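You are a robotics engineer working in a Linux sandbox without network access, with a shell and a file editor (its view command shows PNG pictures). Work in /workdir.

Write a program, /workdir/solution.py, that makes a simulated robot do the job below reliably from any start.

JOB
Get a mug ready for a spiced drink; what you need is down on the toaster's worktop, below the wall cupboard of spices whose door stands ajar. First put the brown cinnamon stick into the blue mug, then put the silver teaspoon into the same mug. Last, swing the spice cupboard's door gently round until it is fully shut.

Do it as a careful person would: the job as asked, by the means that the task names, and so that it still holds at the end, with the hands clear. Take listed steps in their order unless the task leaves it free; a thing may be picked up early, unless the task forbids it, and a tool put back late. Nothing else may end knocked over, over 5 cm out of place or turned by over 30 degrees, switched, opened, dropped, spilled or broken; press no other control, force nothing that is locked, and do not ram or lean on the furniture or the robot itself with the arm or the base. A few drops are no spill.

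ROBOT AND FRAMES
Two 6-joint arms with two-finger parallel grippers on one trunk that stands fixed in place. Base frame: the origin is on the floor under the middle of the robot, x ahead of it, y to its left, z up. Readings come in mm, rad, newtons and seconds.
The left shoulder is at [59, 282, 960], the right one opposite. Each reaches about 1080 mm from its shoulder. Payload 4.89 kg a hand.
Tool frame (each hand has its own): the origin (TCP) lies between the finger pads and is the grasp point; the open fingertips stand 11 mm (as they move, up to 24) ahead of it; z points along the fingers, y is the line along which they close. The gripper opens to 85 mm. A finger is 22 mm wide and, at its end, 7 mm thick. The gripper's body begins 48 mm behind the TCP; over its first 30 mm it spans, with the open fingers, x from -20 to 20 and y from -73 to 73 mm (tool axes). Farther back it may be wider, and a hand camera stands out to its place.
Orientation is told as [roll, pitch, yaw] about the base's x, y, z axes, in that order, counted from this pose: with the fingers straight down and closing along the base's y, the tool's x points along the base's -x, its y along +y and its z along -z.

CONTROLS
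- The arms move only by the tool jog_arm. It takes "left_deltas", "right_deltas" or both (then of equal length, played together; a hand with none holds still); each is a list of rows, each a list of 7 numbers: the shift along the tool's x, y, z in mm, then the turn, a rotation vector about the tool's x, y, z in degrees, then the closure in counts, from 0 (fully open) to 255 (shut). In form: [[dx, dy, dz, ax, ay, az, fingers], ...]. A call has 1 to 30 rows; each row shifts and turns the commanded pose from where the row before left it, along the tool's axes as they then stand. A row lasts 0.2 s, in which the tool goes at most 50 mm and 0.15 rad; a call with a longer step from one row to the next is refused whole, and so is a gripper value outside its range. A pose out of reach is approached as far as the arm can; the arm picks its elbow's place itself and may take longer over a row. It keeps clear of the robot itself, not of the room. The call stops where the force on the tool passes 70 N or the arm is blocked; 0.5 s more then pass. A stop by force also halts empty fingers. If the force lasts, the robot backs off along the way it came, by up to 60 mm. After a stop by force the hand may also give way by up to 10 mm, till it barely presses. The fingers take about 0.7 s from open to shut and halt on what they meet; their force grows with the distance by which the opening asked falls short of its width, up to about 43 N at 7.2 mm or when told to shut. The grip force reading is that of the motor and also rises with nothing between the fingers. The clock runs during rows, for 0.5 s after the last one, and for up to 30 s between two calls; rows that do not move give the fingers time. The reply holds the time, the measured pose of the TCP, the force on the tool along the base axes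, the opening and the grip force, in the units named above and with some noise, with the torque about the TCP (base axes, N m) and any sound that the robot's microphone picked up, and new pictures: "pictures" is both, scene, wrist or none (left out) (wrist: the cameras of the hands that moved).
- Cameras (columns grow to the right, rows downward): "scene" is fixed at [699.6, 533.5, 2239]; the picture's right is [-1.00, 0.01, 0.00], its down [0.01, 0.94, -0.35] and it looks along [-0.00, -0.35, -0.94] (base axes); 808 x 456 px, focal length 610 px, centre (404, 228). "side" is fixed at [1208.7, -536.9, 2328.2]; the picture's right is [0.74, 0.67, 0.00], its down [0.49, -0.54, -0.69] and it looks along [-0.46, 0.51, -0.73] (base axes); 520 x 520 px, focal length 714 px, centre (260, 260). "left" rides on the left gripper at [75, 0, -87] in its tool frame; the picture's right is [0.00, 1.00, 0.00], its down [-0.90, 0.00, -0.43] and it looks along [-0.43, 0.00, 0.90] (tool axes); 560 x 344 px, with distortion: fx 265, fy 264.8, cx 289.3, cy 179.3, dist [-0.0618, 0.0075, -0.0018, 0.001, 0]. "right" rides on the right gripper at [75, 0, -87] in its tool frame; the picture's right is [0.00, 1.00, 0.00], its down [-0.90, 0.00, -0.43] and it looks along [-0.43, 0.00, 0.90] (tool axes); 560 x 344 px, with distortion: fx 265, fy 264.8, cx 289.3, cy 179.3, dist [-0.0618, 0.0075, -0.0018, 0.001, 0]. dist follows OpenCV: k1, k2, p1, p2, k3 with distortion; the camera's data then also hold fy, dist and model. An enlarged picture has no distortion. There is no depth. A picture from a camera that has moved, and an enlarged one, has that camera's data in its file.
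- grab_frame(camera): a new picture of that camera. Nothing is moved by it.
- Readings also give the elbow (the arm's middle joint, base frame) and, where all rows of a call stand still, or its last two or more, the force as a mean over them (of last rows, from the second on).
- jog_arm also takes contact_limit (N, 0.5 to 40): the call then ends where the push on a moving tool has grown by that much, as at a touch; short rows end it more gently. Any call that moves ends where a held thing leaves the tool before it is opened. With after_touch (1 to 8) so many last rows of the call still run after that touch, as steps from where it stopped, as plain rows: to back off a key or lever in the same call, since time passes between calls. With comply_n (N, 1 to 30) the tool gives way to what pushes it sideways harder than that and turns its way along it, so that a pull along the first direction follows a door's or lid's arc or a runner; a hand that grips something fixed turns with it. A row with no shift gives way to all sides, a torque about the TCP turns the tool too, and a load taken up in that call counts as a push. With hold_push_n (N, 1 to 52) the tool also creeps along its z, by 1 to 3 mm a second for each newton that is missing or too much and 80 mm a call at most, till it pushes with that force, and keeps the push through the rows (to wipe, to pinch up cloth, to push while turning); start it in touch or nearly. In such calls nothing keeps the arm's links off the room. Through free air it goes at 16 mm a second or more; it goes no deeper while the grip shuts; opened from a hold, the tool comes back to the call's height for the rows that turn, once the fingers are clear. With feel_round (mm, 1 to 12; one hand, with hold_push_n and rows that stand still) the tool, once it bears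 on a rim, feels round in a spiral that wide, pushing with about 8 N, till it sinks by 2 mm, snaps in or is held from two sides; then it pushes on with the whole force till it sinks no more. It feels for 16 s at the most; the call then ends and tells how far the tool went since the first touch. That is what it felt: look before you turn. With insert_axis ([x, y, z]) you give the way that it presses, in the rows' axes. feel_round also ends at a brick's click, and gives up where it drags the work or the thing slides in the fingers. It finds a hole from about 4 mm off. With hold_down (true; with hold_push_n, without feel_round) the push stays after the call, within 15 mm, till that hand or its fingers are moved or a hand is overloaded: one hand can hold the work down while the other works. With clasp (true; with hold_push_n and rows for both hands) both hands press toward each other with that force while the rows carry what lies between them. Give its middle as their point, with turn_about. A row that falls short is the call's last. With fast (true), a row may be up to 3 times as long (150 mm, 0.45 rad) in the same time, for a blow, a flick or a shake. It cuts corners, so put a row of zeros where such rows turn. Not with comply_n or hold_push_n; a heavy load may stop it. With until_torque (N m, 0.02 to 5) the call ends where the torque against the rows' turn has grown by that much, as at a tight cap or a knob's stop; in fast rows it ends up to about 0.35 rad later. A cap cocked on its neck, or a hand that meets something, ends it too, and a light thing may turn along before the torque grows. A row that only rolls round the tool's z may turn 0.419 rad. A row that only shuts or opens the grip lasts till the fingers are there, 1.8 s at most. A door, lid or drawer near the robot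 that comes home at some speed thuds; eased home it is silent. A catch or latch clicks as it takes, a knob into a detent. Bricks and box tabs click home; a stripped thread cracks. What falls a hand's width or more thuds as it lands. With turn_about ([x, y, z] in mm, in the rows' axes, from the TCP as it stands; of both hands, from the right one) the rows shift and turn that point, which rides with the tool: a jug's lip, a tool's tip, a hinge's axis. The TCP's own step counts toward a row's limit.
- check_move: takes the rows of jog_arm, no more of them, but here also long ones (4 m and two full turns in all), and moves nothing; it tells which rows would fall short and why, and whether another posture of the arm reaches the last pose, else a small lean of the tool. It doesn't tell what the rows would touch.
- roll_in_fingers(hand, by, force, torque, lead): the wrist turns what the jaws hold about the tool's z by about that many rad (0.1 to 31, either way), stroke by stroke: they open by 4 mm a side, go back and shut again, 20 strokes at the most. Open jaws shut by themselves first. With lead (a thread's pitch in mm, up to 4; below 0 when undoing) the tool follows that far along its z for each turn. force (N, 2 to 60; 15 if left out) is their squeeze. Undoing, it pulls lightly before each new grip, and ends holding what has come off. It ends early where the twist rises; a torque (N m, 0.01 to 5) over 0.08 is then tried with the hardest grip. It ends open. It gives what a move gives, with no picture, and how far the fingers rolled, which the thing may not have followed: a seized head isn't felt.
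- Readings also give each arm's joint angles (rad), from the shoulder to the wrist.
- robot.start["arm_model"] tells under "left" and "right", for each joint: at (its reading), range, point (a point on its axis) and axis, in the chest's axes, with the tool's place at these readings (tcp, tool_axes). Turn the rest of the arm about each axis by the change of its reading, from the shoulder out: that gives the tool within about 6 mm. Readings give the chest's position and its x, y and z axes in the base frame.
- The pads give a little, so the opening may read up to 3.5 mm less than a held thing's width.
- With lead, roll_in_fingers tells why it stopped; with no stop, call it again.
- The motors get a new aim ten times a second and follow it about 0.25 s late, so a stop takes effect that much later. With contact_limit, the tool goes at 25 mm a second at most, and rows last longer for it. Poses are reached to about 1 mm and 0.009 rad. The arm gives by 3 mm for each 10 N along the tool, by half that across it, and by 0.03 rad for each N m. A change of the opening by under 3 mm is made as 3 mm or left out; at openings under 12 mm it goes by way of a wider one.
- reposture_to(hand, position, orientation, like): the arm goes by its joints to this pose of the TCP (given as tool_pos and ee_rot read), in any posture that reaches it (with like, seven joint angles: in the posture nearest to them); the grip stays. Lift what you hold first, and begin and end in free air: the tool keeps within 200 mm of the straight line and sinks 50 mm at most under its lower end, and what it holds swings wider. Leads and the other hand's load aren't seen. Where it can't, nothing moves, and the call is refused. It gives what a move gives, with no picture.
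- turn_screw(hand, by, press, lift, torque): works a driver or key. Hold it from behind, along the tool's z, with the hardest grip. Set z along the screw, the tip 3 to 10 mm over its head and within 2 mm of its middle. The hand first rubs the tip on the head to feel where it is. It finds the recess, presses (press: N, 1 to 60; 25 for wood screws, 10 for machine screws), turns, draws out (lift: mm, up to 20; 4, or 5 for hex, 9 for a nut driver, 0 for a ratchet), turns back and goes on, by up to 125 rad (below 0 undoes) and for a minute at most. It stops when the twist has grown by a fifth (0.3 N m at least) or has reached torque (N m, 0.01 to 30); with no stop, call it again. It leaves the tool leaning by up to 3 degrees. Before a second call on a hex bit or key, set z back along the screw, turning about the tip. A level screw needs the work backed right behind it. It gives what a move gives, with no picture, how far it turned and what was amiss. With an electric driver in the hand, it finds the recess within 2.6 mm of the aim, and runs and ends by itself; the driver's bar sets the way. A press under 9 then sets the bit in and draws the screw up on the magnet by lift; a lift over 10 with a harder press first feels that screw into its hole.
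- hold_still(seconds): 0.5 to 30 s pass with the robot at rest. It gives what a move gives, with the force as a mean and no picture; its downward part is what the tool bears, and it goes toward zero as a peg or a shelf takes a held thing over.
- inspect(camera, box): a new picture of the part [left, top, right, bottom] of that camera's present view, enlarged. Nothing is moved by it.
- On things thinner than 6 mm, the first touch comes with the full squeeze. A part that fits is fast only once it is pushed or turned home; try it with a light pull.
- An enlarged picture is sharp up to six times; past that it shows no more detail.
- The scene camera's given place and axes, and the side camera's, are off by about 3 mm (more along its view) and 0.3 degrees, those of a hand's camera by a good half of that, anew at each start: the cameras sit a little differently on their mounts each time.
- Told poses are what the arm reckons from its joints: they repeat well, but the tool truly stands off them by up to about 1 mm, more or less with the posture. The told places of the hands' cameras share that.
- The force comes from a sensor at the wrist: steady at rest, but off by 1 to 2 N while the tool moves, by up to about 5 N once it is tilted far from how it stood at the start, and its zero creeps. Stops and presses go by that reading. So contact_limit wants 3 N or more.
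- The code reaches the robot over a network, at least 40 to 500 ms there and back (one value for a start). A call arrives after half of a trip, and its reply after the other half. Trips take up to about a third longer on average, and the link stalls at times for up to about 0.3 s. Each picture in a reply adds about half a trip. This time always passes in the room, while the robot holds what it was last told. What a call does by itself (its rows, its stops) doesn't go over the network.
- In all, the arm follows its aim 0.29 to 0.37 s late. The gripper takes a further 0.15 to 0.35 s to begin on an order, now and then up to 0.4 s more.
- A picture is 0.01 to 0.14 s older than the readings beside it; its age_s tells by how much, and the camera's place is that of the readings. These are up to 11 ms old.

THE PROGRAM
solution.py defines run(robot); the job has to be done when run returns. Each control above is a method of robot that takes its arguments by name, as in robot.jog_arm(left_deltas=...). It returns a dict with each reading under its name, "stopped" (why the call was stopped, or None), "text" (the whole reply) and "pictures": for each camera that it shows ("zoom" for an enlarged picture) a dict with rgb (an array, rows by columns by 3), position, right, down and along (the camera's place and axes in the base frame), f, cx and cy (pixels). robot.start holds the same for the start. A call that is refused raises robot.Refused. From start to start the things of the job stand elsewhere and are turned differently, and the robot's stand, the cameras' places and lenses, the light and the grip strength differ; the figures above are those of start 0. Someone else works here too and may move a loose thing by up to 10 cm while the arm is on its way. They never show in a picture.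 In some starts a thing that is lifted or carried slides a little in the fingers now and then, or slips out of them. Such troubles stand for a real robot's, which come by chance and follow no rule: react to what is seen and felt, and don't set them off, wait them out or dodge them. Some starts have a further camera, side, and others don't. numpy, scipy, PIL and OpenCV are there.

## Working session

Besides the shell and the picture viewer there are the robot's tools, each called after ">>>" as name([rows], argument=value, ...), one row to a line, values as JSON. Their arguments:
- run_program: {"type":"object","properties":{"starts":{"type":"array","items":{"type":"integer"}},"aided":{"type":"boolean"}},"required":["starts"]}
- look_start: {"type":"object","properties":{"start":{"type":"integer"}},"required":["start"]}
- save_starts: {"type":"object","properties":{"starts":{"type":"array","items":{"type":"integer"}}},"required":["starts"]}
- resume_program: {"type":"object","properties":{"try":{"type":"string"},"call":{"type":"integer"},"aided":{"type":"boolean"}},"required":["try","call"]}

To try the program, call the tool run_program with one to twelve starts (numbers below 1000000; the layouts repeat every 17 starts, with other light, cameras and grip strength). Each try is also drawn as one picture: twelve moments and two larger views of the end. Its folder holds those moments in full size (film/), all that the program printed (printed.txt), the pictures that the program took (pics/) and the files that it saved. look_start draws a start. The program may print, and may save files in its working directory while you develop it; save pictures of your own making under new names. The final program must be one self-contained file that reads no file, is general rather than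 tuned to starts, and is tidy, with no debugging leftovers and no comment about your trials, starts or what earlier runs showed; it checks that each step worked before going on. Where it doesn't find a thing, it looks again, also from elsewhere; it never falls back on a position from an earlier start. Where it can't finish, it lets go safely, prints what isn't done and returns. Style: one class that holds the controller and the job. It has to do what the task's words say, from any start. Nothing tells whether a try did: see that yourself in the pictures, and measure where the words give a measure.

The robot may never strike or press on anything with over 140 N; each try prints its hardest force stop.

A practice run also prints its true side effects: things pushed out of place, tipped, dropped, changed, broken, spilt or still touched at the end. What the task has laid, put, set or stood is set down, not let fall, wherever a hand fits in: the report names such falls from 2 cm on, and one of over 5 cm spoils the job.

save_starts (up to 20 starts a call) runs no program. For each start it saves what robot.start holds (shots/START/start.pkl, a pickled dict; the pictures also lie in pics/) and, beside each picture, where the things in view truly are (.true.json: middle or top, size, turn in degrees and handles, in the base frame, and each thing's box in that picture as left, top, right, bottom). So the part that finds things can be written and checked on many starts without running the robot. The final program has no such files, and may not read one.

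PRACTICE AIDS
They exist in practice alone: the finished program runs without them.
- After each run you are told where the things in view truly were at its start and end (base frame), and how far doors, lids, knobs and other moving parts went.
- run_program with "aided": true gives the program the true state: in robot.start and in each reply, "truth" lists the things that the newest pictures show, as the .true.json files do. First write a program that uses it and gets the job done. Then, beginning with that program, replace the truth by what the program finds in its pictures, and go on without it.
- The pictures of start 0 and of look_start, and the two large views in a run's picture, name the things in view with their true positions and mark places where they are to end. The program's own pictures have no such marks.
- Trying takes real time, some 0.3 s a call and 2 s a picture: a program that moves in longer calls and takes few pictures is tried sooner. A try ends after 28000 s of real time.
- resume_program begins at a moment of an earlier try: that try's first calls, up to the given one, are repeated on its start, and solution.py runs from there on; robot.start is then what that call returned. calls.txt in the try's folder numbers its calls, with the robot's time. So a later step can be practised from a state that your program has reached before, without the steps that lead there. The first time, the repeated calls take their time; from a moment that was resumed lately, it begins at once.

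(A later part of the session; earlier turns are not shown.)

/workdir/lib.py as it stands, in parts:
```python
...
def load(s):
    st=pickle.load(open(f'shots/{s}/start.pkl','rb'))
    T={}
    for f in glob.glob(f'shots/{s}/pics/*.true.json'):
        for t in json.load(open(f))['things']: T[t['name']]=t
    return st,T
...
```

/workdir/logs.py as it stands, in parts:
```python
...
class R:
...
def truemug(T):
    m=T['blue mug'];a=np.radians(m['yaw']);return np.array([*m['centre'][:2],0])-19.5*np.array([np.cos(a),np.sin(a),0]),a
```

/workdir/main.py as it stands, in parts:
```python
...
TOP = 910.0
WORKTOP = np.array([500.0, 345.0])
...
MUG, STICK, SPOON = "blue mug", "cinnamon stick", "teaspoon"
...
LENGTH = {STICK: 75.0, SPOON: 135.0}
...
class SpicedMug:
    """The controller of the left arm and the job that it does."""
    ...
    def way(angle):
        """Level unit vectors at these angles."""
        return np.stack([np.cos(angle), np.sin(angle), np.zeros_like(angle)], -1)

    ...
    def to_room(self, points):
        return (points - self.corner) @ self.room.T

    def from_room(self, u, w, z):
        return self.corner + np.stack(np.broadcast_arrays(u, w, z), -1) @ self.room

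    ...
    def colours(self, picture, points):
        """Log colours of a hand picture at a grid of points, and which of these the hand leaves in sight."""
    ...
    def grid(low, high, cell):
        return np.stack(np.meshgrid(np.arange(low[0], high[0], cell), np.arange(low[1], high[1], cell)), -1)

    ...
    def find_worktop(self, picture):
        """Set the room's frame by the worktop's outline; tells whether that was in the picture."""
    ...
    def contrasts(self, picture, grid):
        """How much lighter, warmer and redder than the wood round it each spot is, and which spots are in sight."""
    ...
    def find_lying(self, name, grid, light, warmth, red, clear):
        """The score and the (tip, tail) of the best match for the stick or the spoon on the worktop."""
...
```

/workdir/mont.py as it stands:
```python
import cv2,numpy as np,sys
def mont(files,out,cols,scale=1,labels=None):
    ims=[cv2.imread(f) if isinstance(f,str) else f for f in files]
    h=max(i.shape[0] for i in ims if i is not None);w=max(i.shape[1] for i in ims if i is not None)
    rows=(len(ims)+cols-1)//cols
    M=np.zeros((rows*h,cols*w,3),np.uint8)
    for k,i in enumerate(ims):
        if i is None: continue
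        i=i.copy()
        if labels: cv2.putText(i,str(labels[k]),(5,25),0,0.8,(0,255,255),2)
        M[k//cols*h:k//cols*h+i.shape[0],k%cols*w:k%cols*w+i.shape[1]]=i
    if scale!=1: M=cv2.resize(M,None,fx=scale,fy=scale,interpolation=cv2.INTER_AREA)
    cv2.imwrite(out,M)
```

```bash
cd /workdir && for s in 14 9; do echo == $s; cut -c1-190 runs/012_start$s/dev.txt | grep -v "touch_down"; done
```

```text
== 14
  OBS0 find_room  | blue 0.49 v1.0 SEEN e3.6 | cinn 0.90 v1.0 SEEN e1.2,0.7,-0 | teas 0.36 v0.8  e1.2,-1.5,-0
t5 look_into_mug 13 [ 651.  231. 1077.] [-18.  35.] w 30.4 0.0   
  OBS1 look_into_mug  | blue 0.68 v1.0 SEEN e4.1 | cinn 0.99 v1.0 SEEN e0.8,-0.6,0 | teas 0.28 v0.6  
PICK cinnamon stick cost 56 [-151.  -42.] room 28
t13 pick 18 [691. 395. 994.] [-90.   6.] w 30.4 0.0   
t17 pick 18 [702. 405. 976.] [-151.  -42.] w 30.4 0.1   
  OBS2 pick  | blue 0.07 v0.4   | cinn 0.97 v1.0 SEEN e-2.0,-1.8,0 | teas 0.19 v0.8  
t20 pick 1 [703. 407. 975.] [-151.  -42.] w 30.4 0.2   
   CHANGED cinnamon stick [737.0, 420.0, 914.0] -158.0 -> [734.0, 425.0, 915.0] -151.0 0
t29 pick 4 [704. 408. 938.] [-151.  -42.] w 10.4 19.8   
t32 pick 9 [704. 408. 977.] [-151.  -42.] w 10.4 20.5   HELD d [-2. -0. -1.] tilt -0
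PICKED True
t38 come_over_mug 21 [ 675.  401. 1015.] [-73.   9.] w 10.4 19.9   HELD d [-3. -0. -1.] tilt -1
t43 come_over_mug 21 [ 670.  225. 1106.] [-2. 34.] w 10.4 19.8   HELD d [-2. -1. -1.] tilt -0
  OBS3 come_over_mug  | blue 0.70 v0.9 SEEN e3.7 | teas 0.37 v0.6  e-0.7,-1.0,0
t46 come_over_mug 5 [ 671.  224. 1106.] [-2. 34.] w 10.4 20.1   HELD d [-2. -0. -0.] tilt 0
t52 stand_in_mug 23 [ 672.  224. 1018.] [-3. 17.] w 10.4 19.8   HELD d [-2. -1. -1.] tilt -0
t56 stand_in_mug 20 [676. 224. 995.] [-3. 14.] w 10.4 20.0   HELD d [-2. -0. -0.] tilt 0
   CHANGED cinnamon stick [675.0, 223.0, 952.0] -2.0 -> [676.0, 223.0, 940.0] -11.0 33
t59 stand_in_mug 4 [676. 224. 995.] [-3. 14.] w 20.4 0.0   
t62 stand_in_mug 14 [ 669.  225. 1105.] [-3. 34.] w 20.4 0.1   
t65 look_into_mug 7 [ 650.  231. 1077.] [-18.  35.] w 30.4 0.1   
  OBS4 look_into_mug  | blue 0.69 v1.0 SEEN e4.0 | cinn 0.19 v0.0   | teas 0.29 v0.8  
INMUG cinnamon stick True [676.0, 223.0, 940.0]
t71 search 12 [ 637.  271. 1107.] [27. 25.] w 30.4 0.0   
  OBS5 search  | blue 0.70 v1.0 SEEN e2.6 | teas 0.37 v0.8  e0.3,-1.5,-0
t76 search 11 [ 548.  357. 1056.] [-8. 15.] w 30.4 0.0   
  OBS6 search  | blue 0.20 v0.3   | teas 0.17 v0.1  
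t82 search 16 [ 749.  168. 1018.] [-20.  25.] w 30.4 0.0   
  OBS7 search  | blue 0.47 v0.4  e2.7 | teas 0.46 v0.8 SEEN e-3.3,-0.4,0
PICK teaspoon cost 57 [-24.   0.] room 11
t88 pick 10 [879. 128. 976.] [-24.   0.] w 30.4 0.0   
  OBS8 pick  | blue 0.10 v0.4   | teas 0.69 v0.8 SEEN e0.1,0.1,0
t90 pick 1 [882. 127. 975.] [-24.  -0.] w 30.4 0.0   
t99 pick 4 [882. 128. 936.] [-24.  -0.] w 12.1 43.5   
t102 pick 9 [882. 127. 976.] [-24.  -0.] w 12.1 44.2   HELD d [-0. -0.  3.] tilt 1
PICKED True
t108 come_over_mug 22 [ 616.  242. 1136.] [-17.  69.] w 12.1 44.0   HELD d [ 4. -0.  5.] tilt 3
  OBS9 come_over_mug  | blue 0.15 v0.3  
t113 search 15 [ 637.  270. 1106.] [27. 25.] w 12.1 43.3   HELD d [ 3. -0.  6.] tilt 3
  OBS10 search  | blue 0.69 v1.0 SEEN e2.8
t118 come_over_mug 16 [ 616.  242. 1136.] [-18.  69.] w 12.1 43.8   HELD d [ 3. -0.  5.] tilt 3
  OBS11 come_over_mug  | blue 0.15 v0.3  
t124 search 16 [ 637.  271. 1106.] [27. 25.] w 12.1 44.0   HELD d [ 3. -1.  5.] tilt 3
  OBS12 search  | blue 0.70 v1.0 SEEN e2.8
t129 come_over_mug 16 [ 616.  241. 1136.] [-18.  69.] w 12.1 43.7   HELD d [ 3. -1.  6.] tilt 3
  OBS13 come_over_mug  | blue 0.15 v0.3  
t134 search 16 [ 638.  269. 1106.] [27. 25.] w 12.1 44.1   HELD d [ 3. -0.  5.] tilt 3
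  OBS14 search  | blue 0.70 v1.0 SEEN e2.9
t140 come_over_mug 15 [ 617.  242. 1137.] [-18.  69.] w 12.1 43.7   HELD d [ 3. -0.  5.] tilt 3
  OBS15 come_over_mug  | blue 0.15 v0.3  
t145 search 15 [ 638.  270. 1107.] [27. 25.] w 12.1 43.5   HELD d [4. 0. 6.] tilt 3
  OBS16 search  | blue 0.68 v1.0 SEEN e2.7
t150 come_over_mug 16 [ 616.  241. 1136.] [-18.  69.] w 12.1 43.9   HELD d [ 4. -1.  5.] tilt 3
  OBS17 come_over_mug  | blue 0.15 v0.3  
  NO PLAN [ 8.8207e+02  1.2718e+02  9.7450e+02 -4.2000e-01  0.0000e+00] [[89.0, 8.0], [23.0, -54.0], [115.0, 38.0]]
   CHANGED cinnamon stick [676.0, 223.0, 940.0] -11.0 -> [679.0, 222.0, 940.0] -14.0 33
   CHANGED blue mug [659.0, 232.0, 956.0] 156.0 -> [663.0, 232.0, 956.0] 154.0 0
t157 let_go 26 [ 617.  242. 1035.] [-17.  69.] w 12.1 43.5   HELD d [ 4. -1. -3.] tilt -7
t159 let_go 26 [ 616.  242. 1019.] [-18.  69.] w 12.1 43.9 row 6 (left hand): the force on the tool changed by as much as w  HELD d [ 3. -1. -4.] tilt -7
   CHANGED teaspoon [616.0, 241.0, 971.0] -17.0 -> [619.0, 240.0, 969.0] -18.0 58
t162 let_go 4 [ 616.  242. 1020.] [-18.  69.] w 29.6 0.0   
t164 let_go 9 [ 616.  242. 1060.] [-18.  69.] w 29.9 0.1   
t169 search 15 [ 637.  270. 1106.] [27. 25.] w 29.9 0.0   
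  OBS18 search  | blue 0.63 v1.0 SEEN e2.9 | teas 0.25 v0.2  
t174 look_into_mug 13 [ 655.  230. 1077.] [-18.  35.] w 29.6 0.0   
  OBS19 look_into_mug  | blue 0.69 v1.0 SEEN e4.6 | teas 0.32 v0.9  e253.3,-94.5,63
INMUG teaspoon True [619.0, 240.0, 969.0]
DOOR 34.8
t181 shut_door 18 [ 661.  239. 1385.] [58. 55.] w 0.0 35.5   
t186 shut_door 23 [ 677.  326. 1384.] [54. 55.] w 0.0 35.0   
t192 shut_door 23 [ 705.  409. 1384.] [43. 55.] w 0.0 35.5   
t197 shut_door 23 [ 750.  484. 1385.] [33. 55.] w 0.0 35.2  click 
t202 shut_door 18 [ 769.  504. 1383.] [32. 55.] w 0.0 36.1   
t204 shut_door 18 [ 771.  508. 1385.] [31. 55.] w 0.0 35.5 row 7 (left hand): the force on the tool changed by as much as w  
t208 shut_door 13 [ 684.  422. 1384.] [30. 55.] w 0.0 35.5   
DOOR 0.9
== 9
  OBS0 find_room  | blue 0.36 v1.0  e4.6 | cinn 0.20 v0.0   | teas 0.46 v0.8 SEEN e180.5,17.8,167
t5 search 13 [ 662.  235. 1082.] [ 8. 35.] w 30.3 0.1   
  OBS1 search  | blue 0.30 v0.7   | cinn 0.77 v1.0 SEEN e-5.8,1.0,1 | teas 0.36 v0.7 LOST e149.8,-219.3,-151
t9 search 10 [ 598.  297. 1088.] [-13.  15.] w 30.3 0.0   
  OBS2 search  | blue 0.22 v0.4   | cinn 0.20 v0.0   | teas 0.38 v0.6 SEEN e-0.5,3.1,3
t14 search 12 [ 719.  142. 1081.] [-23.  35.] w 30.3 0.0   
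  OBS3 search  | blue 0.54 v0.6 SEEN e3.0 | cinn 0.81 v1.0 SEEN e-4.4,1.9,2 | teas 0.36 v0.9  e145.9,-220.9,33
t19 look_into_mug 12 [ 828.  285. 1060.] [-30.  25.] w 30.3 0.0   
  OBS4 look_into_mug  | blue 0.79 v1.0 SEEN e2.9 | cinn 0.69 v0.8 SEEN e-1.7,1.4,3 | teas 0.39 v0.9 SEEN e146.7,-222.1,33
PICK cinnamon stick cost 40 [-152.  -45.] room 25
t26 pick 19 [761.  86. 983.] [-105.   13.] w 30.3 0.1   
t30 pick 19 [971.  80. 975.] [-151.  -45.] w 30.3 0.0   
  OBS5 pick  | blue 0.07 v0.4   | cinn 0.57 v0.6 SEEN e13.6,-0.5,1 | teas 0.15 v0.0  
PICKED False
PICK cinnamon stick cost 35 [-154.  -45.] room 27
t34 pick 5 [974.  78. 975.] [-154.  -45.] w 30.3 0.0   
  OBS6 pick  | blue 0.07 v0.4   | cinn 0.51 v0.6 SEEN e14.8,-0.5,1 | teas 0.15 v0.0  
t37 pick 1 [976.  78. 976.] [-154.  -45.] w 30.3 0.1   
t46 pick 4 [975.  79. 934.] [-154.  -45.] w 10.5 12.5   
t48 pick 9 [975.  79. 972.] [-154.  -45.] w 10.5 12.5   HELD d [ -9.  -0. -12.] tilt -0
PICKED True
t54 lay_down 21 [711. 242. 975.] [-64. -45.] w 10.5 12.5   HELD d [-10.   0. -12.] tilt -0
t62 lay_down 4 [711. 243. 937.] [-64. -45.] w 29.6 0.1   
t64 lay_down 9 [711. 244. 977.] [-64. -45.] w 29.6 0.1   
t70 look_into_mug 22 [ 828.  288. 1061.] [-30.  25.] w 29.6 0.2   
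  OBS7 look_into_mug  | blue 0.80 v1.0 SEEN e2.6 | cinn 0.38 v0.3  e-4.8,1.1,-6 | teas 0.37 v1.0 LOST e184.2,-198.0,34
INMUG cinnamon stick False [719.0, 227.0, 918.0]
t76 look_into_mug 20 [ 820.  289. 1062.] [50. 35.] w 29.6 0.1   
  OBS8 look_into_mug  | blue 0.77 v1.0 SEEN e2.5 | cinn 0.19 v0.0   | teas 0.20 v0.0  
INMUG cinnamon stick False [719.0, 227.0, 918.0]
t81 search 12 [ 662.  234. 1082.] [ 8. 35.] w 29.6 0.0   
  OBS9 search  | blue 0.30 v0.7   | cinn 0.95 v1.0 SEEN e-1.5,-0.8,4 | teas 0.37 v0.9  e145.9,-220.8,33
PICK cinnamon stick cost 36 [120. -50.] room 40
   CHANGED cinnamon stick [719.0, 227.0, 918.0] 116.0 -> [784.0, 256.0, 914.0] 156.0 0
t90 pick 29 [700. 261. 974.] [121. -50.] w 29.6 0.0   
  OBS10 pick  | blue 0.40 v0.5 SEEN e3.1 | cinn 0.77 v0.9 SEEN e0.5,1.1,-1 | teas 0.66 v0.9 SEEN e-0.9,1.3,1
PICKED False
PICK cinnamon stick cost 63 [155. -50.] room 11
t96 pick 11 [746. 273. 974.] [155. -50.] w 29.6 0.1   
  OBS11 pick  | blue 0.77 v1.0 SEEN e1.8 | cinn 0.85 v1.0 SEEN e0.8,1.6,-1 | teas 0.33 v0.6  e137.0,-229.5,31
t98 pick 1 [745. 272. 975.] [155. -50.] w 29.6 0.1   
t107 pick 4 [745. 272. 935.] [155. -50.] w 10.5 11.7   
t110 pick 9 [746. 271. 974.] [155. -50.] w 10.5 11.7   HELD d [ 0. -1.  0.] tilt 1
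PICKED True
t116 come_over_mug 22 [ 726.  328. 1006.] [ 61. -11.] w 10.5 12.1   HELD d [-0. -1. -1.] tilt 0
t121 come_over_mug 22 [ 805.  298. 1107.] [-24.  39.] w 10.5 12.3   HELD d [-1. -0. -0.] tilt 0
  OBS12 come_over_mug  | blue 0.70 v0.9 SEEN e3.1 | teas 0.38 v1.0 SEEN e208.3,-182.4,33
t124 come_over_mug 5 [ 805.  297. 1105.] [-25.  39.] w 10.5 11.3   HELD d [-1.  0. -1.] tilt 1
t129 stand_in_mug 23 [ 824.  289. 1018.] [-25.  22.] w 10.5 12.4   HELD d [-1.  0. -0.] tilt 1
t134 stand_in_mug 21 [828. 287. 998.] [-25.  19.] w 10.5 11.9 row 20 (left hand): the force on the tool changed by as much as   HELD d [-1. -0. -0.] tilt -0
   CHANGED cinnamon stick [833.0, 284.0, 953.0] -23.0 -> [837.0, 284.0, 952.0] -20.0 63
t136 stand_in_mug 4 [828. 287. 998.] [-25.  19.] w 20.1 0.1   
t139 stand_in_mug 14 [ 805.  298. 1106.] [-25.  39.] w 20.1 0.0   
t142 look_into_mug 7 [ 829.  286. 1062.] [-30.  25.] w 29.9 0.0   
  OBS13 look_into_mug  | blue 0.82 v1.0 SEEN e2.7 | cinn 0.19 v0.0   | teas 0.39 v0.9 SEEN e182.9,-197.0,33
INMUG cinnamon stick True [837.0, 284.0, 952.0]
PICK teaspoon cost 55 [-149.  -45.] room 33
t150 pick 18 [858. 106. 973.] [-95.   8.] w 29.9 0.1   
t154 pick 18 [935.  44. 975.] [-149.  -45.] w 29.9 0.1   
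  OBS14 pick  | blue 0.07 v0.4   | teas 0.15 v0.0  
PICKED False
t160 search 20 [778. 127. 974.] [-74.   1.] w 29.9 0.0   
t165 search 20 [ 662.  235. 1084.] [ 8. 35.] w 29.9 0.1   
  OBS15 search  | blue 0.28 v0.7   | teas 0.40 v0.9 SEEN e-1.7,1.3,1
PICK teaspoon cost 27 [13.  0.] room 27
t171 pick 11 [764. 207. 974.] [13.  0.] w 29.9 0.0   
  OBS16 pick  | blue 0.11 v0.4   | teas 0.64 v0.9 SEEN e-0.6,0.2,-0
t173 pick 1 [765. 205. 974.] [12. -0.] w 29.9 0.1   
t182 pick 4 [765. 204. 935.] [12.  0.] w 11.9 23.9   
t184 pick 9 [765. 204. 975.] [12.  0.] w 11.9 23.7   HELD d [-1.  0.  1.] tilt 1
PICKED True
t190 come_over_mug 19 [ 764.  300. 1146.] [-10.  69.] w 11.9 24.7   HELD d [-1.  1.  1.] tilt -1
  OBS17 come_over_mug  | blue 0.09 v0.6  
t194 search 14 [ 672.  197. 1143.] [23. 25.] w 11.9 23.8   HELD d [-1. -1.  1.] tilt -1
  OBS18 search  | blue 0.34 v0.4  e4.1
t198 search 12 [ 578.  301. 1119.] [-12.  15.] w 11.9 23.7   HELD d [-1. -0.  1.] tilt -1
  OBS19 search  | blue 0.11 v0.1  
t204 search 22 [ 760.   15. 1103.] [37. 25.] w 11.9 23.8   HELD d [-0. -0.  0.] tilt -1
  OBS20 search  | blue 0.36 v1.0  e4.7
t210 search 27 [ 903.  296. 1102.] [-42.  25.] w 11.9 23.7   HELD d [-1. -0.  1.] tilt -1
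  OBS21 search  | blue 0.57 v0.6 SEEN e1.6
t215 come_over_mug 14 [ 766.  300. 1146.] [-10.  69.] w 11.9 24.0   HELD d [-1.  1.  1.] tilt -1
  OBS22 come_over_mug  | blue 0.08 v0.6  
t220 search 14 [ 672.  197. 1143.] [22. 25.] w 11.9 23.9   HELD d [-1.  0.  1.] tilt -1
  OBS23 search  | blue 0.34 v0.4  e4.1
t223 search 12 [ 577.  301. 1120.] [-13.  15.] w 11.9 24.0   HELD d [-1. -0.  1.] tilt -1
  OBS24 search  | blue 0.13 v0.1  
t229 search 21 [ 761.   16. 1102.] [37. 25.] w 11.9 24.2   HELD d [-0.  1.  1.] tilt -1
  OBS25 search  | blue 0.38 v1.0 SEEN e4.5
t235 come_over_mug 19 [ 764.  295. 1146.] [-10.  69.] w 11.9 23.7   HELD d [-1.  0.  1.] tilt -1
  OBS26 come_over_mug  | blue 0.09 v0.7  
t239 search 14 [ 672.  196. 1143.] [23. 25.] w 11.9 23.9   HELD d [ 0. -0.  1.] tilt -1
  OBS27 search  | blue 0.34 v0.4  e4.5
t243 search 12 [ 578.  301. 1119.] [-13.  15.] w 11.9 23.8   HELD d [0. 0. 1.] tilt -1
  OBS28 search  | blue 0.15 v0.2  
t249 search 22 [ 762.   16. 1103.] [37. 25.] w 11.9 23.4   HELD d [-0.  1.  1.] tilt -1
  OBS29 search  | blue 0.39 v1.0 SEEN e4.9
t254 come_over_mug 19 [ 764.  295. 1145.] [-10.  69.] w 11.9 23.5   HELD d [-1.  0.  0.] tilt -1
  OBS30 come_over_mug  | blue 0.09 v0.7  
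t259 search 14 [ 671.  197. 1143.] [23. 25.] w 11.9 24.1   HELD d [-0. -0.  1.] tilt -1
  OBS31 search  | blue 0.34 v0.4  e4.3
t263 search 12 [ 578.  301. 1120.] [-13.  15.] w 11.9 23.6   HELD d [-1.  0.  1.] tilt -1
  OBS32 search  | blue 0.12 v0.1  
t269 search 23 [ 761.   16. 1104.] [37. 25.] w 11.9 24.4   HELD d [ 0. -0.  1.] tilt -1
  OBS33 search  | blue 0.39 v1.0 SEEN e4.8
t274 come_over_mug 18 [ 766.  295. 1146.] [-10.  69.] w 11.9 24.1   HELD d [-1. -0.  1.] tilt -1
  OBS34 come_over_mug  | blue 0.09 v0.7  
  NO PLAN [7.6480e+02 2.0454e+02 9.7450e+02 2.0000e-01 0.0000e+00] [[71.0, 37.0], [25.0, -55.0], [117.0, 37.0]]
t281 let_go 26 [ 766.  295. 1046.] [-10.  69.] w 11.9 24.0   HELD d [-0.  0.  1.] tilt -1
t283 let_go 26 [ 766.  294. 1029.] [-10.  69.] w 11.9 23.9 row 7 (left hand): the force on the tool changed by as much as w  HELD d [-1.  0.  0.] tilt -1
t285 let_go 4 [ 766.  294. 1029.] [-10.  69.] w 29.9 0.0   
t287 let_go 9 [ 767.  294. 1069.] [-10.  69.] w 29.9 0.0   
t291 search 11 [ 661.  236. 1082.] [ 7. 35.] w 29.9 0.1   
  OBS35 search  | blue 0.29 v0.7   | teas 0.51 v0.7 SEEN e31.3,26.7,25
t294 search 9 [ 598.  296. 1088.] [-13.  15.] w 29.9 0.1   
  OBS36 search  | blue 0.20 v0.4   | teas 0.36 v0.7  e199.7,-40.6,-0
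t299 search 12 [ 718.  142. 1080.] [-23.  35.] w 29.9 0.0   
  OBS37 search  | blue 0.51 v0.6 SEEN e3.0 | teas 0.34 v0.9  e176.3,-265.6,54
t303 look_into_mug 12 [ 827.  286. 1062.] [-29.  25.] w 29.9 0.0   
  OBS38 look_into_mug  | blue 0.73 v1.0 SEEN e2.5 | teas 0.36 v1.0  e203.7,-228.1,54
INMUG teaspoon True [770.0, 295.0, 973.0]
DOOR 34.8
t310 shut_door 22 [ 728.  170. 1384.] [51. 55.] w 0.0 18.5   
t315 shut_door 23 [ 744.  256. 1383.] [51. 55.] w 0.0 18.5   
t321 shut_door 23 [ 776.  338. 1384.] [48. 55.] w 0.0 18.5   
t326 shut_door 23 [ 824.  413. 1385.] [46. 55.] w 0.0 18.4   
t331 shut_door 18 [ 842.  432. 1385.] [45. 55.] w 0.0 18.4   
t335 shut_door 18 [ 861.  450. 1384.] [45. 55.] w 0.0 18.5   
t338 shut_door 14 [ 758.  350. 1384.] [45. 55.] w 0.0 18.8   
DOOR 0.0
t342 shut_door 7 [ 811.  401. 1385.] [45. 55.] w 0.0 18.5   
t346 shut_door 19 [ 823.  414. 1384.] [45. 55.] w 0.0 18.7   
t350 shut_door 18 [ 842.  432. 1384.] [45. 55.] w 0.0 18.7   
t355 shut_door 18 [ 860.  452. 1384.] [45. 55.] w 0.0 18.9   
t359 shut_door 14 [ 757.  349. 1384.] [45. 55.] w 0.0 18.9   
DOOR 0.0
t362 shut_door 7 [ 811.  402. 1384.] [45. 55.] w 0.0 18.9   
t366 shut_door 19 [ 824.  413. 1384.] [45. 55.] w 0.0 19.2   
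t371 shut_door 18 [ 843.  432. 1385.] [45. 55.] w 0.0 18.9   
t375 shut_door 18 [ 861.  452. 1385.] [45. 55.] w 0.0 18.8   
t378 shut_door 14 [ 758.  349. 1384.] [45. 55.] w 0.0 19.2   
DOOR 0.0
t382 shut_door 7 [ 811.  402. 1384.] [45. 55.] w 0.0 18.6   
t386 shut_door 19 [ 824.  413. 1383.] [46. 55.] w 0.0 18.6   
t390 shut_door 18 [ 843.  432. 1384.] [45. 55.] w 0.0 18.8   
t395 shut_door 18 [ 861.  452. 1385.] [45. 55.] w 0.0 18.3   
t398 shut_door 14 [ 758.  349. 1383.] [44. 55.] w 0.0 19.3   
DOOR 0.0
```

View /workdir/runs/012_start9/film.png

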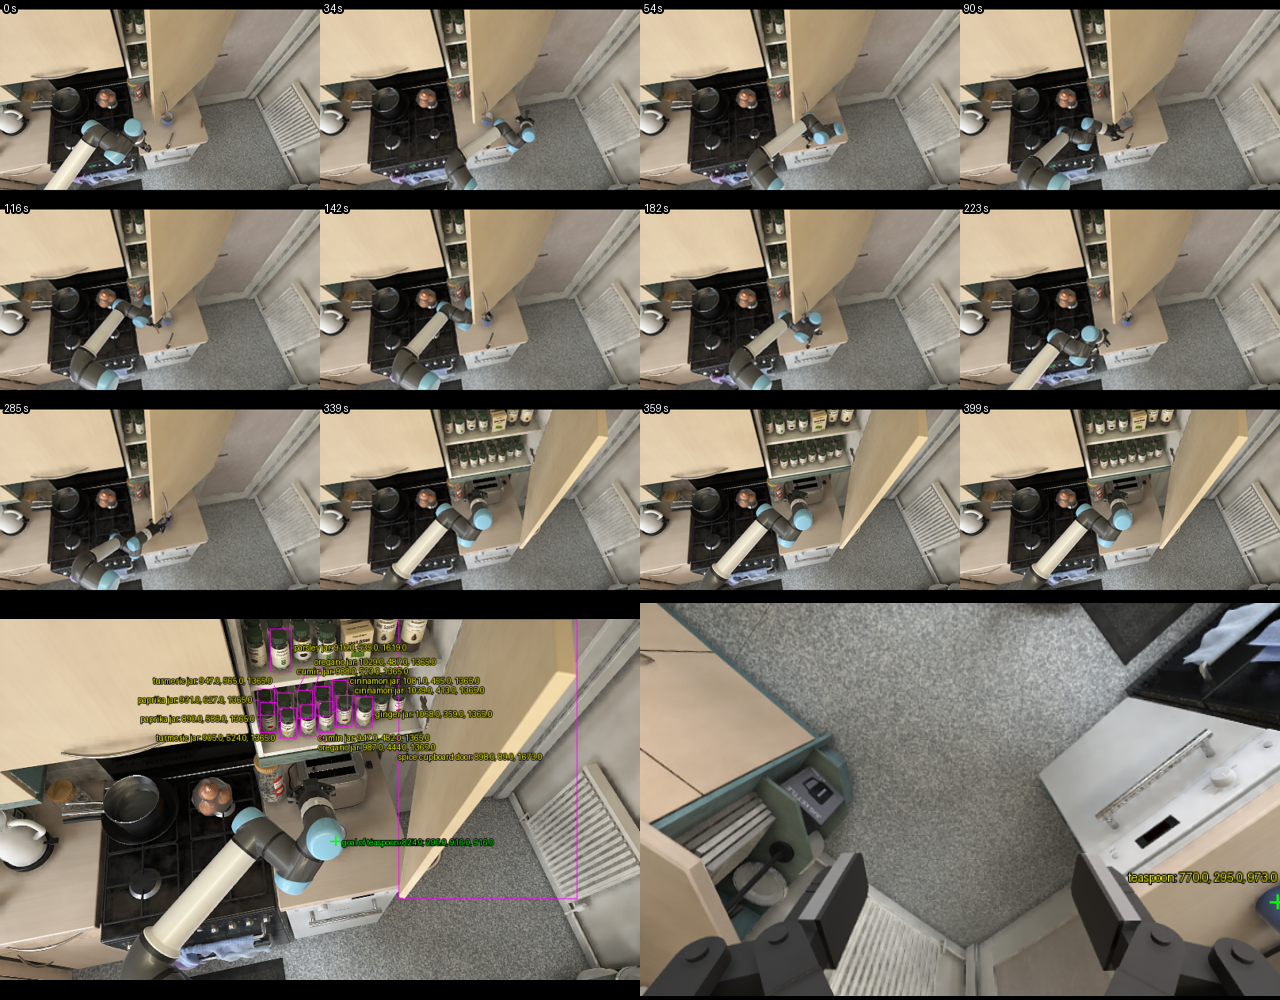

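View /workdir/runs/012_start12/film.png

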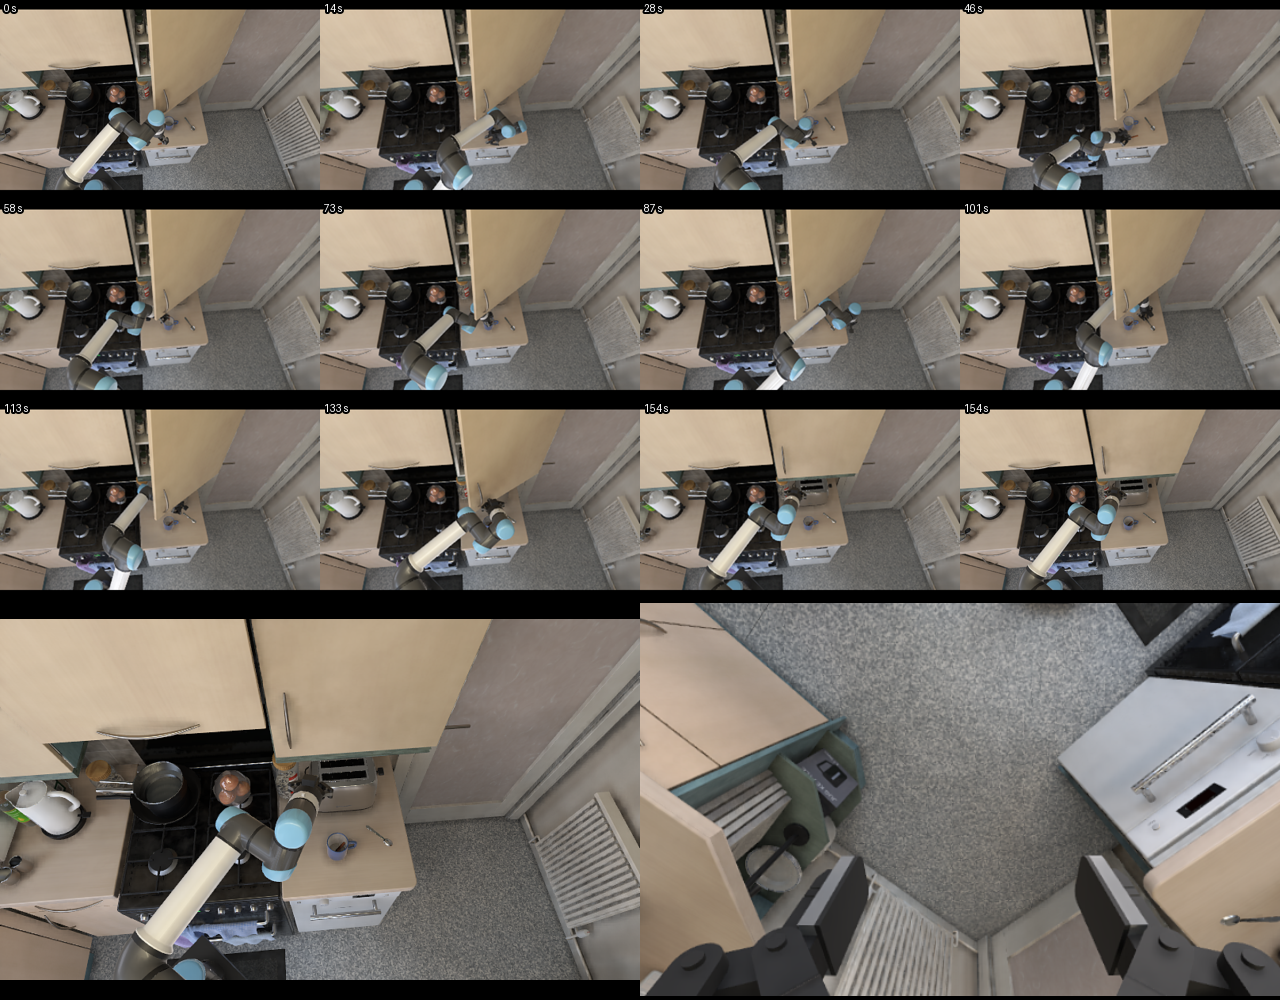

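```bash
cd /workdir && cat logs.py lib.py; ls runs/012_start12 runs/012_start12/pics | head -50; tail -5 runs/012_start12/calls.txt | cut -c1-200
```

```text
from lib import *
import os
def items(tags=None,runs=None):
    runs=runs or sorted(glob.glob('runs/009_start*'))
    for r in runs:
        if not os.path.exists(r+'/log.pkl'): continue
        s=int(r.split('start')[1]);st,T0=load(s%17)
        for k,l in enumerate(pickle.load(open(r+'/log.pkl','rb'))):
            if (tags is None or l['tag'] in tags): yield s,k,st,T0,l
class R:
    def __init__(s,st): s.start=st
def setup(C,st,T0,l=None):
    c=C(R(st));c.room=np.array([U,W,Z]);c.corner=piv(T0)-545*U-345*W;c.door=np.radians(35)
    if l: c.state=l['state'];c.load=l['load']
    return c
def truemug(T):
    m=T['blue mug'];a=np.radians(m['yaw']);return np.array([*m['centre'][:2],0])-19.5*np.array([np.cos(a),np.sin(a),0]),a
import pickle,json,glob,numpy as np,cv2
from mont import mont
def load(s):
    st=pickle.load(open(f'shots/{s}/start.pkl','rb'))
    T={}
    for f in glob.glob(f'shots/{s}/pics/*.true.json'):
        for t in json.load(open(f))['things']: T[t['name']]=t
    return st,T
def proj(p,P):
    d=np.asarray(P,float)-p['position']
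    z=d@np.array(p['along']);x=d@np.array(p['right'])/z;y=d@np.array(p['down'])/z
    ok=z>1
    if 'dist' in p:
        k1,k2,p1,p2,k3=p['dist'];r2=x*x+y*y;g=1+k1*r2+k2*r2*r2+k3*r2**3
        x,y=x*g+2*p1*x*y+p2*(r2+2*x*x),y*g+p1*(r2+2*y*y)+2*p2*x*y
    return np.stack([np.where(ok,p['f']*x+p['cx'],-1e4),np.where(ok,p.get('fy',p['f'])*y+p['cy'],-1e4)],-1)
def ray(p,uv):
    uv=np.asarray(uv,float)
    xd=(uv[...,0]-p['cx'])/p['f'];yd=(uv[...,1]-p['cy'])/p.get('fy',p['f']);x,y=xd,yd
    if 'dist' in p:
        k1,k2,p1,p2,k3=p['dist']
        for _ in range(10):
            r2=x*x+y*y;g=1+k1*r2+k2*r2*r2+k3*r2**3
            x,y=(xd-2*p1*x*y-p2*(r2+2*x*x))/g,(yd-p1*(r2+2*y*y)-2*p2*x*y)/g
    return x[...,None]*np.array(p['right'])+y[...,None]*np.array(p['down'])+np.array(p['along'])
def hit(p,uv,z):
    r=ray(p,uv);return p['position']+r*((z-p['position'][2])/r[...,2])[...,None]
U=np.array([1,-1,0])/2**.5;W=np.array([1,1,0])/2**.5;Z=np.array([0,0,1.])
def piv(T): return np.array(T['spice cupboard door']['pivot'])
def rect(p,o,z,a=(-700,200),b=(-550,400),res=1):
    A,B=np.meshgrid(np.arange(a[0],a[1],res),np.arange(b[1],b[0],-res))
    P=o+A[...,None]*U+B[...,None]*W+z*Z
    uv=proj(p,P).astype(np.float32)
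    im=cv2.remap(p['rgb'][...,::-1],uv[...,0],uv[...,1],cv2.INTER_CUBIC)
    for x in range(int(np.ceil(a[0]/100))*100,a[1],100):
        X=int((x-a[0])/res);cv2.line(im,(X,0),(X,im.shape[0]),(0,255,0),1);cv2.putText(im,str(x),(X+2,12),0,.4,(0,255,255))
    for y in range(int(np.ceil(b[0]/100))*100,b[1],100):
        Y=int((b[1]-y)/res);cv2.line(im,(0,Y),(im.shape[1],Y),(0,255,0),1);cv2.putText(im,str(y),(2,Y-2),0,.4,(0,255,255))
    return im
def loadpic(f):
    p=json.load(open(f.replace('.png','.json')))
    p={k:(np.array(v) if isinstance(v,list) else v) for k,v in p.items()}
    p['rgb']=cv2.imread(f)[...,::-1].copy();return p
runs/012_start12:
calls.txt
dev.txt
film
film.png
log.pkl
pics
printed.txt
solution.py

runs/012_start12/pics:
000_left.json
000_left.png
000_right.json
000_right.png
000_scene.json
000_scene.png
000_side.json
000_side.png
003_left.json
003_left.png
006_left.json
006_left.png
009_left.json
009_left.png
013_left.json
013_left.png
027_left.json
027_left.png
037_left.json
037_left.png
040_left.json
040_left.png
043_left.json
043_left.png
056_left.json
056_left.png
057_scene.json
057_scene.png
068_scene.json
068_scene.png
43 143.7 s jog_arm
44 148.2 s jog_arm
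45 150.2 s jog_arm
46 153.7 s jog_arm
47 153.9 s grab_frame
```

```bash
cd /workdir && cat > t6.py <<'E'
from logs import *
import sys
for s in (3,9):
    L=pickle.load(open(f'runs/012_start{s}/log.pkl','rb'))
    print(L[0]['T']['spice cupboard door'])
    print([(k,round(l['state']['time']),l['T']['spice cupboard door']['centre'][1]) for k,l in enumerate(L)][-9:])
def tiles(sel,name,cols=3):
    ims=[]
    for r,k in sel:
        l=pickle.load(open(f'runs/{r}/log.pkl','rb'))[k];im=l['pic']['rgb'][...,::-1].copy();cv2.putText(im,f'{r} {k}',(4,14),0,.5,(0,255,255));ims.append(im)
    while len(ims)%cols: ims.append(ims[0]*0)
    cv2.imwrite(name,np.vstack([np.hstack(ims[i:i+cols]) for i in range(0,len(ims),cols)]))
tiles([('012_start9',0),('012_start9',1),('012_start9',4),('012_start9',5),('012_start12',1),('012_start3',0),('012_start14',1),('012_start14',5),('011_start1',8)],'v1.png')
E
python t6.py
```

```text
{'name': 'spice cupboard door', 'centre': [891.0, 225.0, 1673.0], 'handles': [[677.0, 224.0, 1467.0]], 'moves': 'turns', 'axis': [0.0, 0.0, 1.0], 'pivot': [1146.0, 170.0, 0.0], 'now': 35.0, 'shut_open': [0.0, 100.0]}
[(0, 0, 225.0), (1, 5, 225.0), (2, 10, 225.0), (3, 18, 225.0), (4, 38, 225.0), (5, 58, 225.0), (6, 66, 225.0), (7, 101, 225.0), (8, 107, 225.0)]
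{'name': 'spice cupboard door', 'centre': [891.0, 225.0, 1673.0], 'handles': [[677.0, 224.0, 1467.0]], 'moves': 'turns', 'axis': [0.0, 0.0, 1.0], 'pivot': [1146.0, 170.0, 0.0], 'now': 35.0, 'shut_open': [0.0, 100.0]}
[(30, 254, 225.0), (31, 259, 225.0), (32, 263, 225.0), (33, 269, 225.0), (34, 274, 225.0), (35, 291, 225.0), (36, 294, 225.0), (37, 299, 225.0), (38, 303, 225.0)]
```

View /workdir/v1.png

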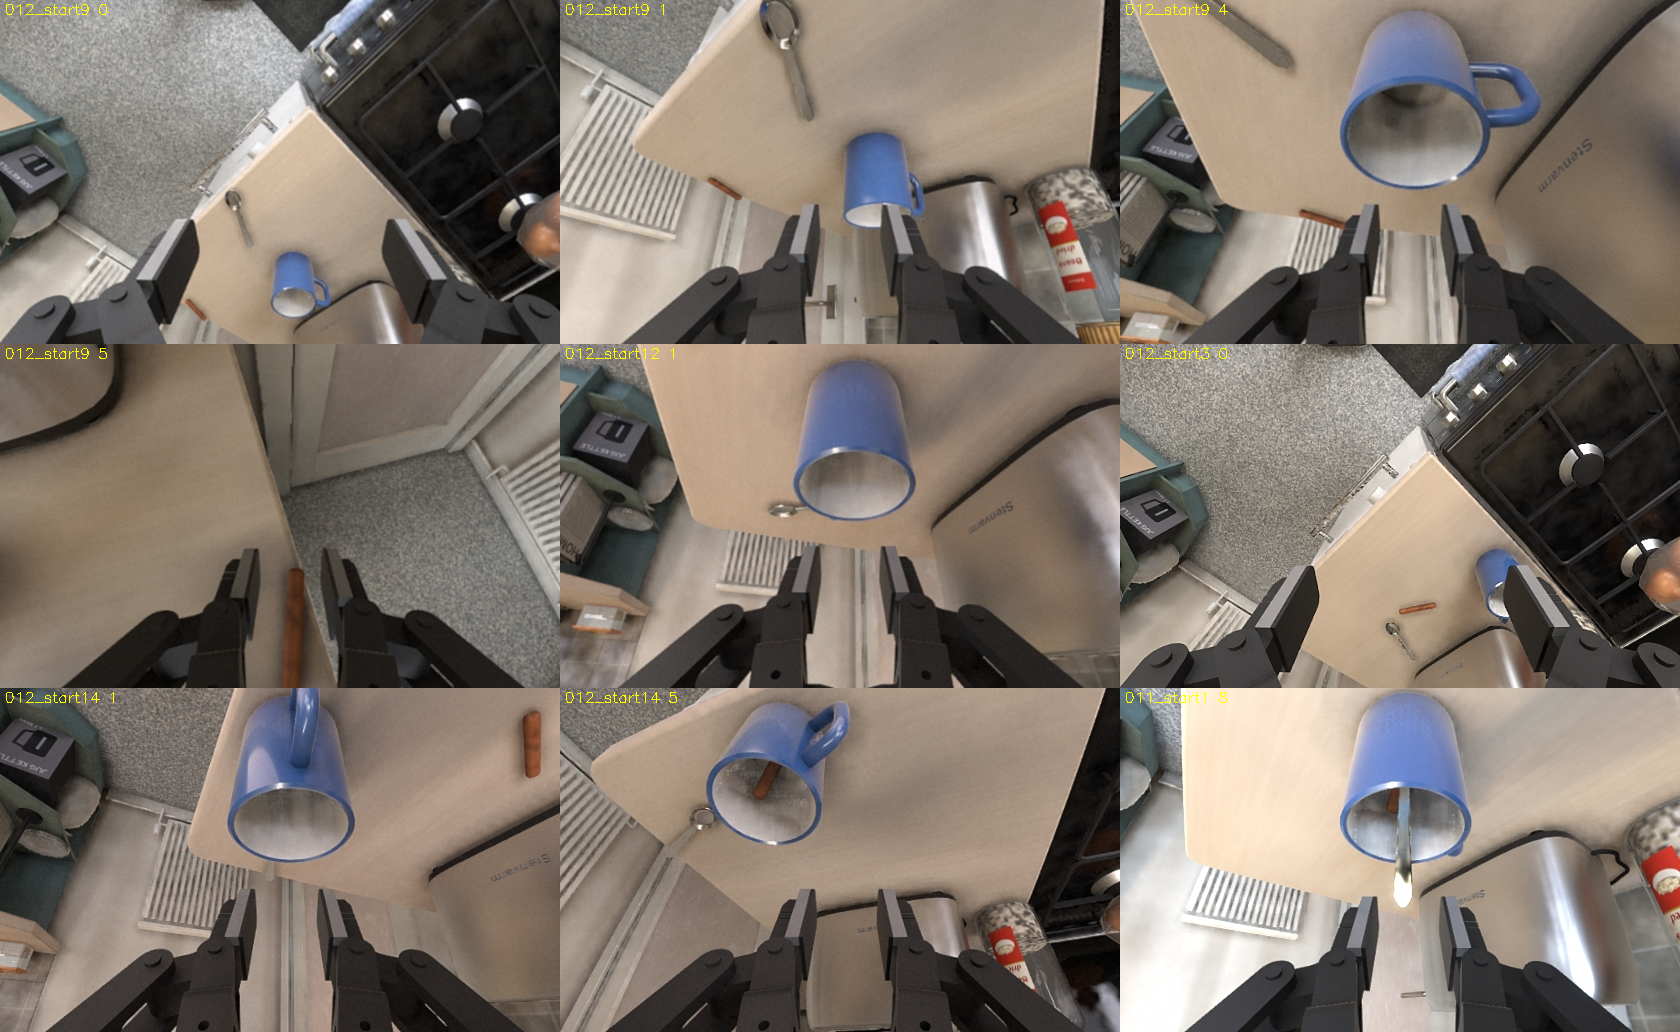

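```bash
cd /workdir && cat > ev.py <<'E'
from logs import *
import importlib,main
from main import *
def data(pat=('runs/009_start*','runs/01[1-9]_start*','runs/0[2-9]?_start*')):
    for r in sorted(sum((glob.glob(p) for p in pat),[])):
        if not os.path.exists(r+'/log.pkl'): continue
        s=int(r.split('start')[1]);st,T0=load(s%17);L=pickle.load(open(r+'/log.pkl','rb'))
        if not L or not L[0]['T']: continue
        c=SpicedMug(R(st));c.state=L[0]['state']
        if not c.find_worktop(L[0]['pic']): print('no room',r);continue
        c.door=np.radians(35)
        for k,l in enumerate(L):
            c.state=l['state'];c.load=l['load'];c.places={}
            yield r[5:],k,c,l
def trueends(c,T,n):
    t=T[n];d=c.way(np.radians(t['yaw']))*LENGTH[n]/2;m=np.array([*t['centre'][:2],0]);return np.array([m-d,m+d]),t['centre'][2]<925
E
cat > t7.py <<'E'
from ev import *
L=pickle.load(open('runs/009_start1/log.pkl','rb'));print([l['tag'] for l in L],L[0].keys())
sel=[('012_start9',0),('012_start9',1),('012_start9',4),('012_start12',1),('012_start3',0),('012_start14',5),('011_start1',8),('011_start0',7),('012_start14',1)]
ims=[]
for r,k,c,l in data(['runs/01[12]_start*']):
    if (r,k) not in sel: continue
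    p=l['pic'];g=c.grid((-50,-50),WORKTOP+(50,90),1.0);c.places[MUG]=truemug(l['T'])[0]
    maps=c.contrasts(p,g);sc,e=c.find_lying(SPOON,g,*maps)
    logs,_=c.colours(p,c.from_room(g[...,0],g[...,1],TOP+4));im=np.uint8(np.clip(np.exp(logs)-12,0,255))[...,::-1].copy();im[~maps[-1]]//=2
    a,b=(c.to_room(e)[:,:2]+50).astype(int);cv2.line(im,tuple(map(int,a)),tuple(map(int,b)),(0,0,255),1);im=im[::-1].copy();cv2.putText(im,f'{r} {k} {sc:.2f}',(4,14),0,.5,(0,255,255));ims.append(im)
cv2.imwrite('v1.png',cv2.resize(np.vstack([np.hstack(ims[i:i+3]) for i in (0,3,6)]),None,fx=.8,fy=.8,interpolation=cv2.INTER_AREA))
E
python t7.py
```

```text
['survey', 'hover', 'over', 'half', 'out', 'survey', 'hover', 'over', 'half', 'out', 'check'] dict_keys(['tag', 'pic', 'T', 'pose', 'gap', 'load', 'state'])
```

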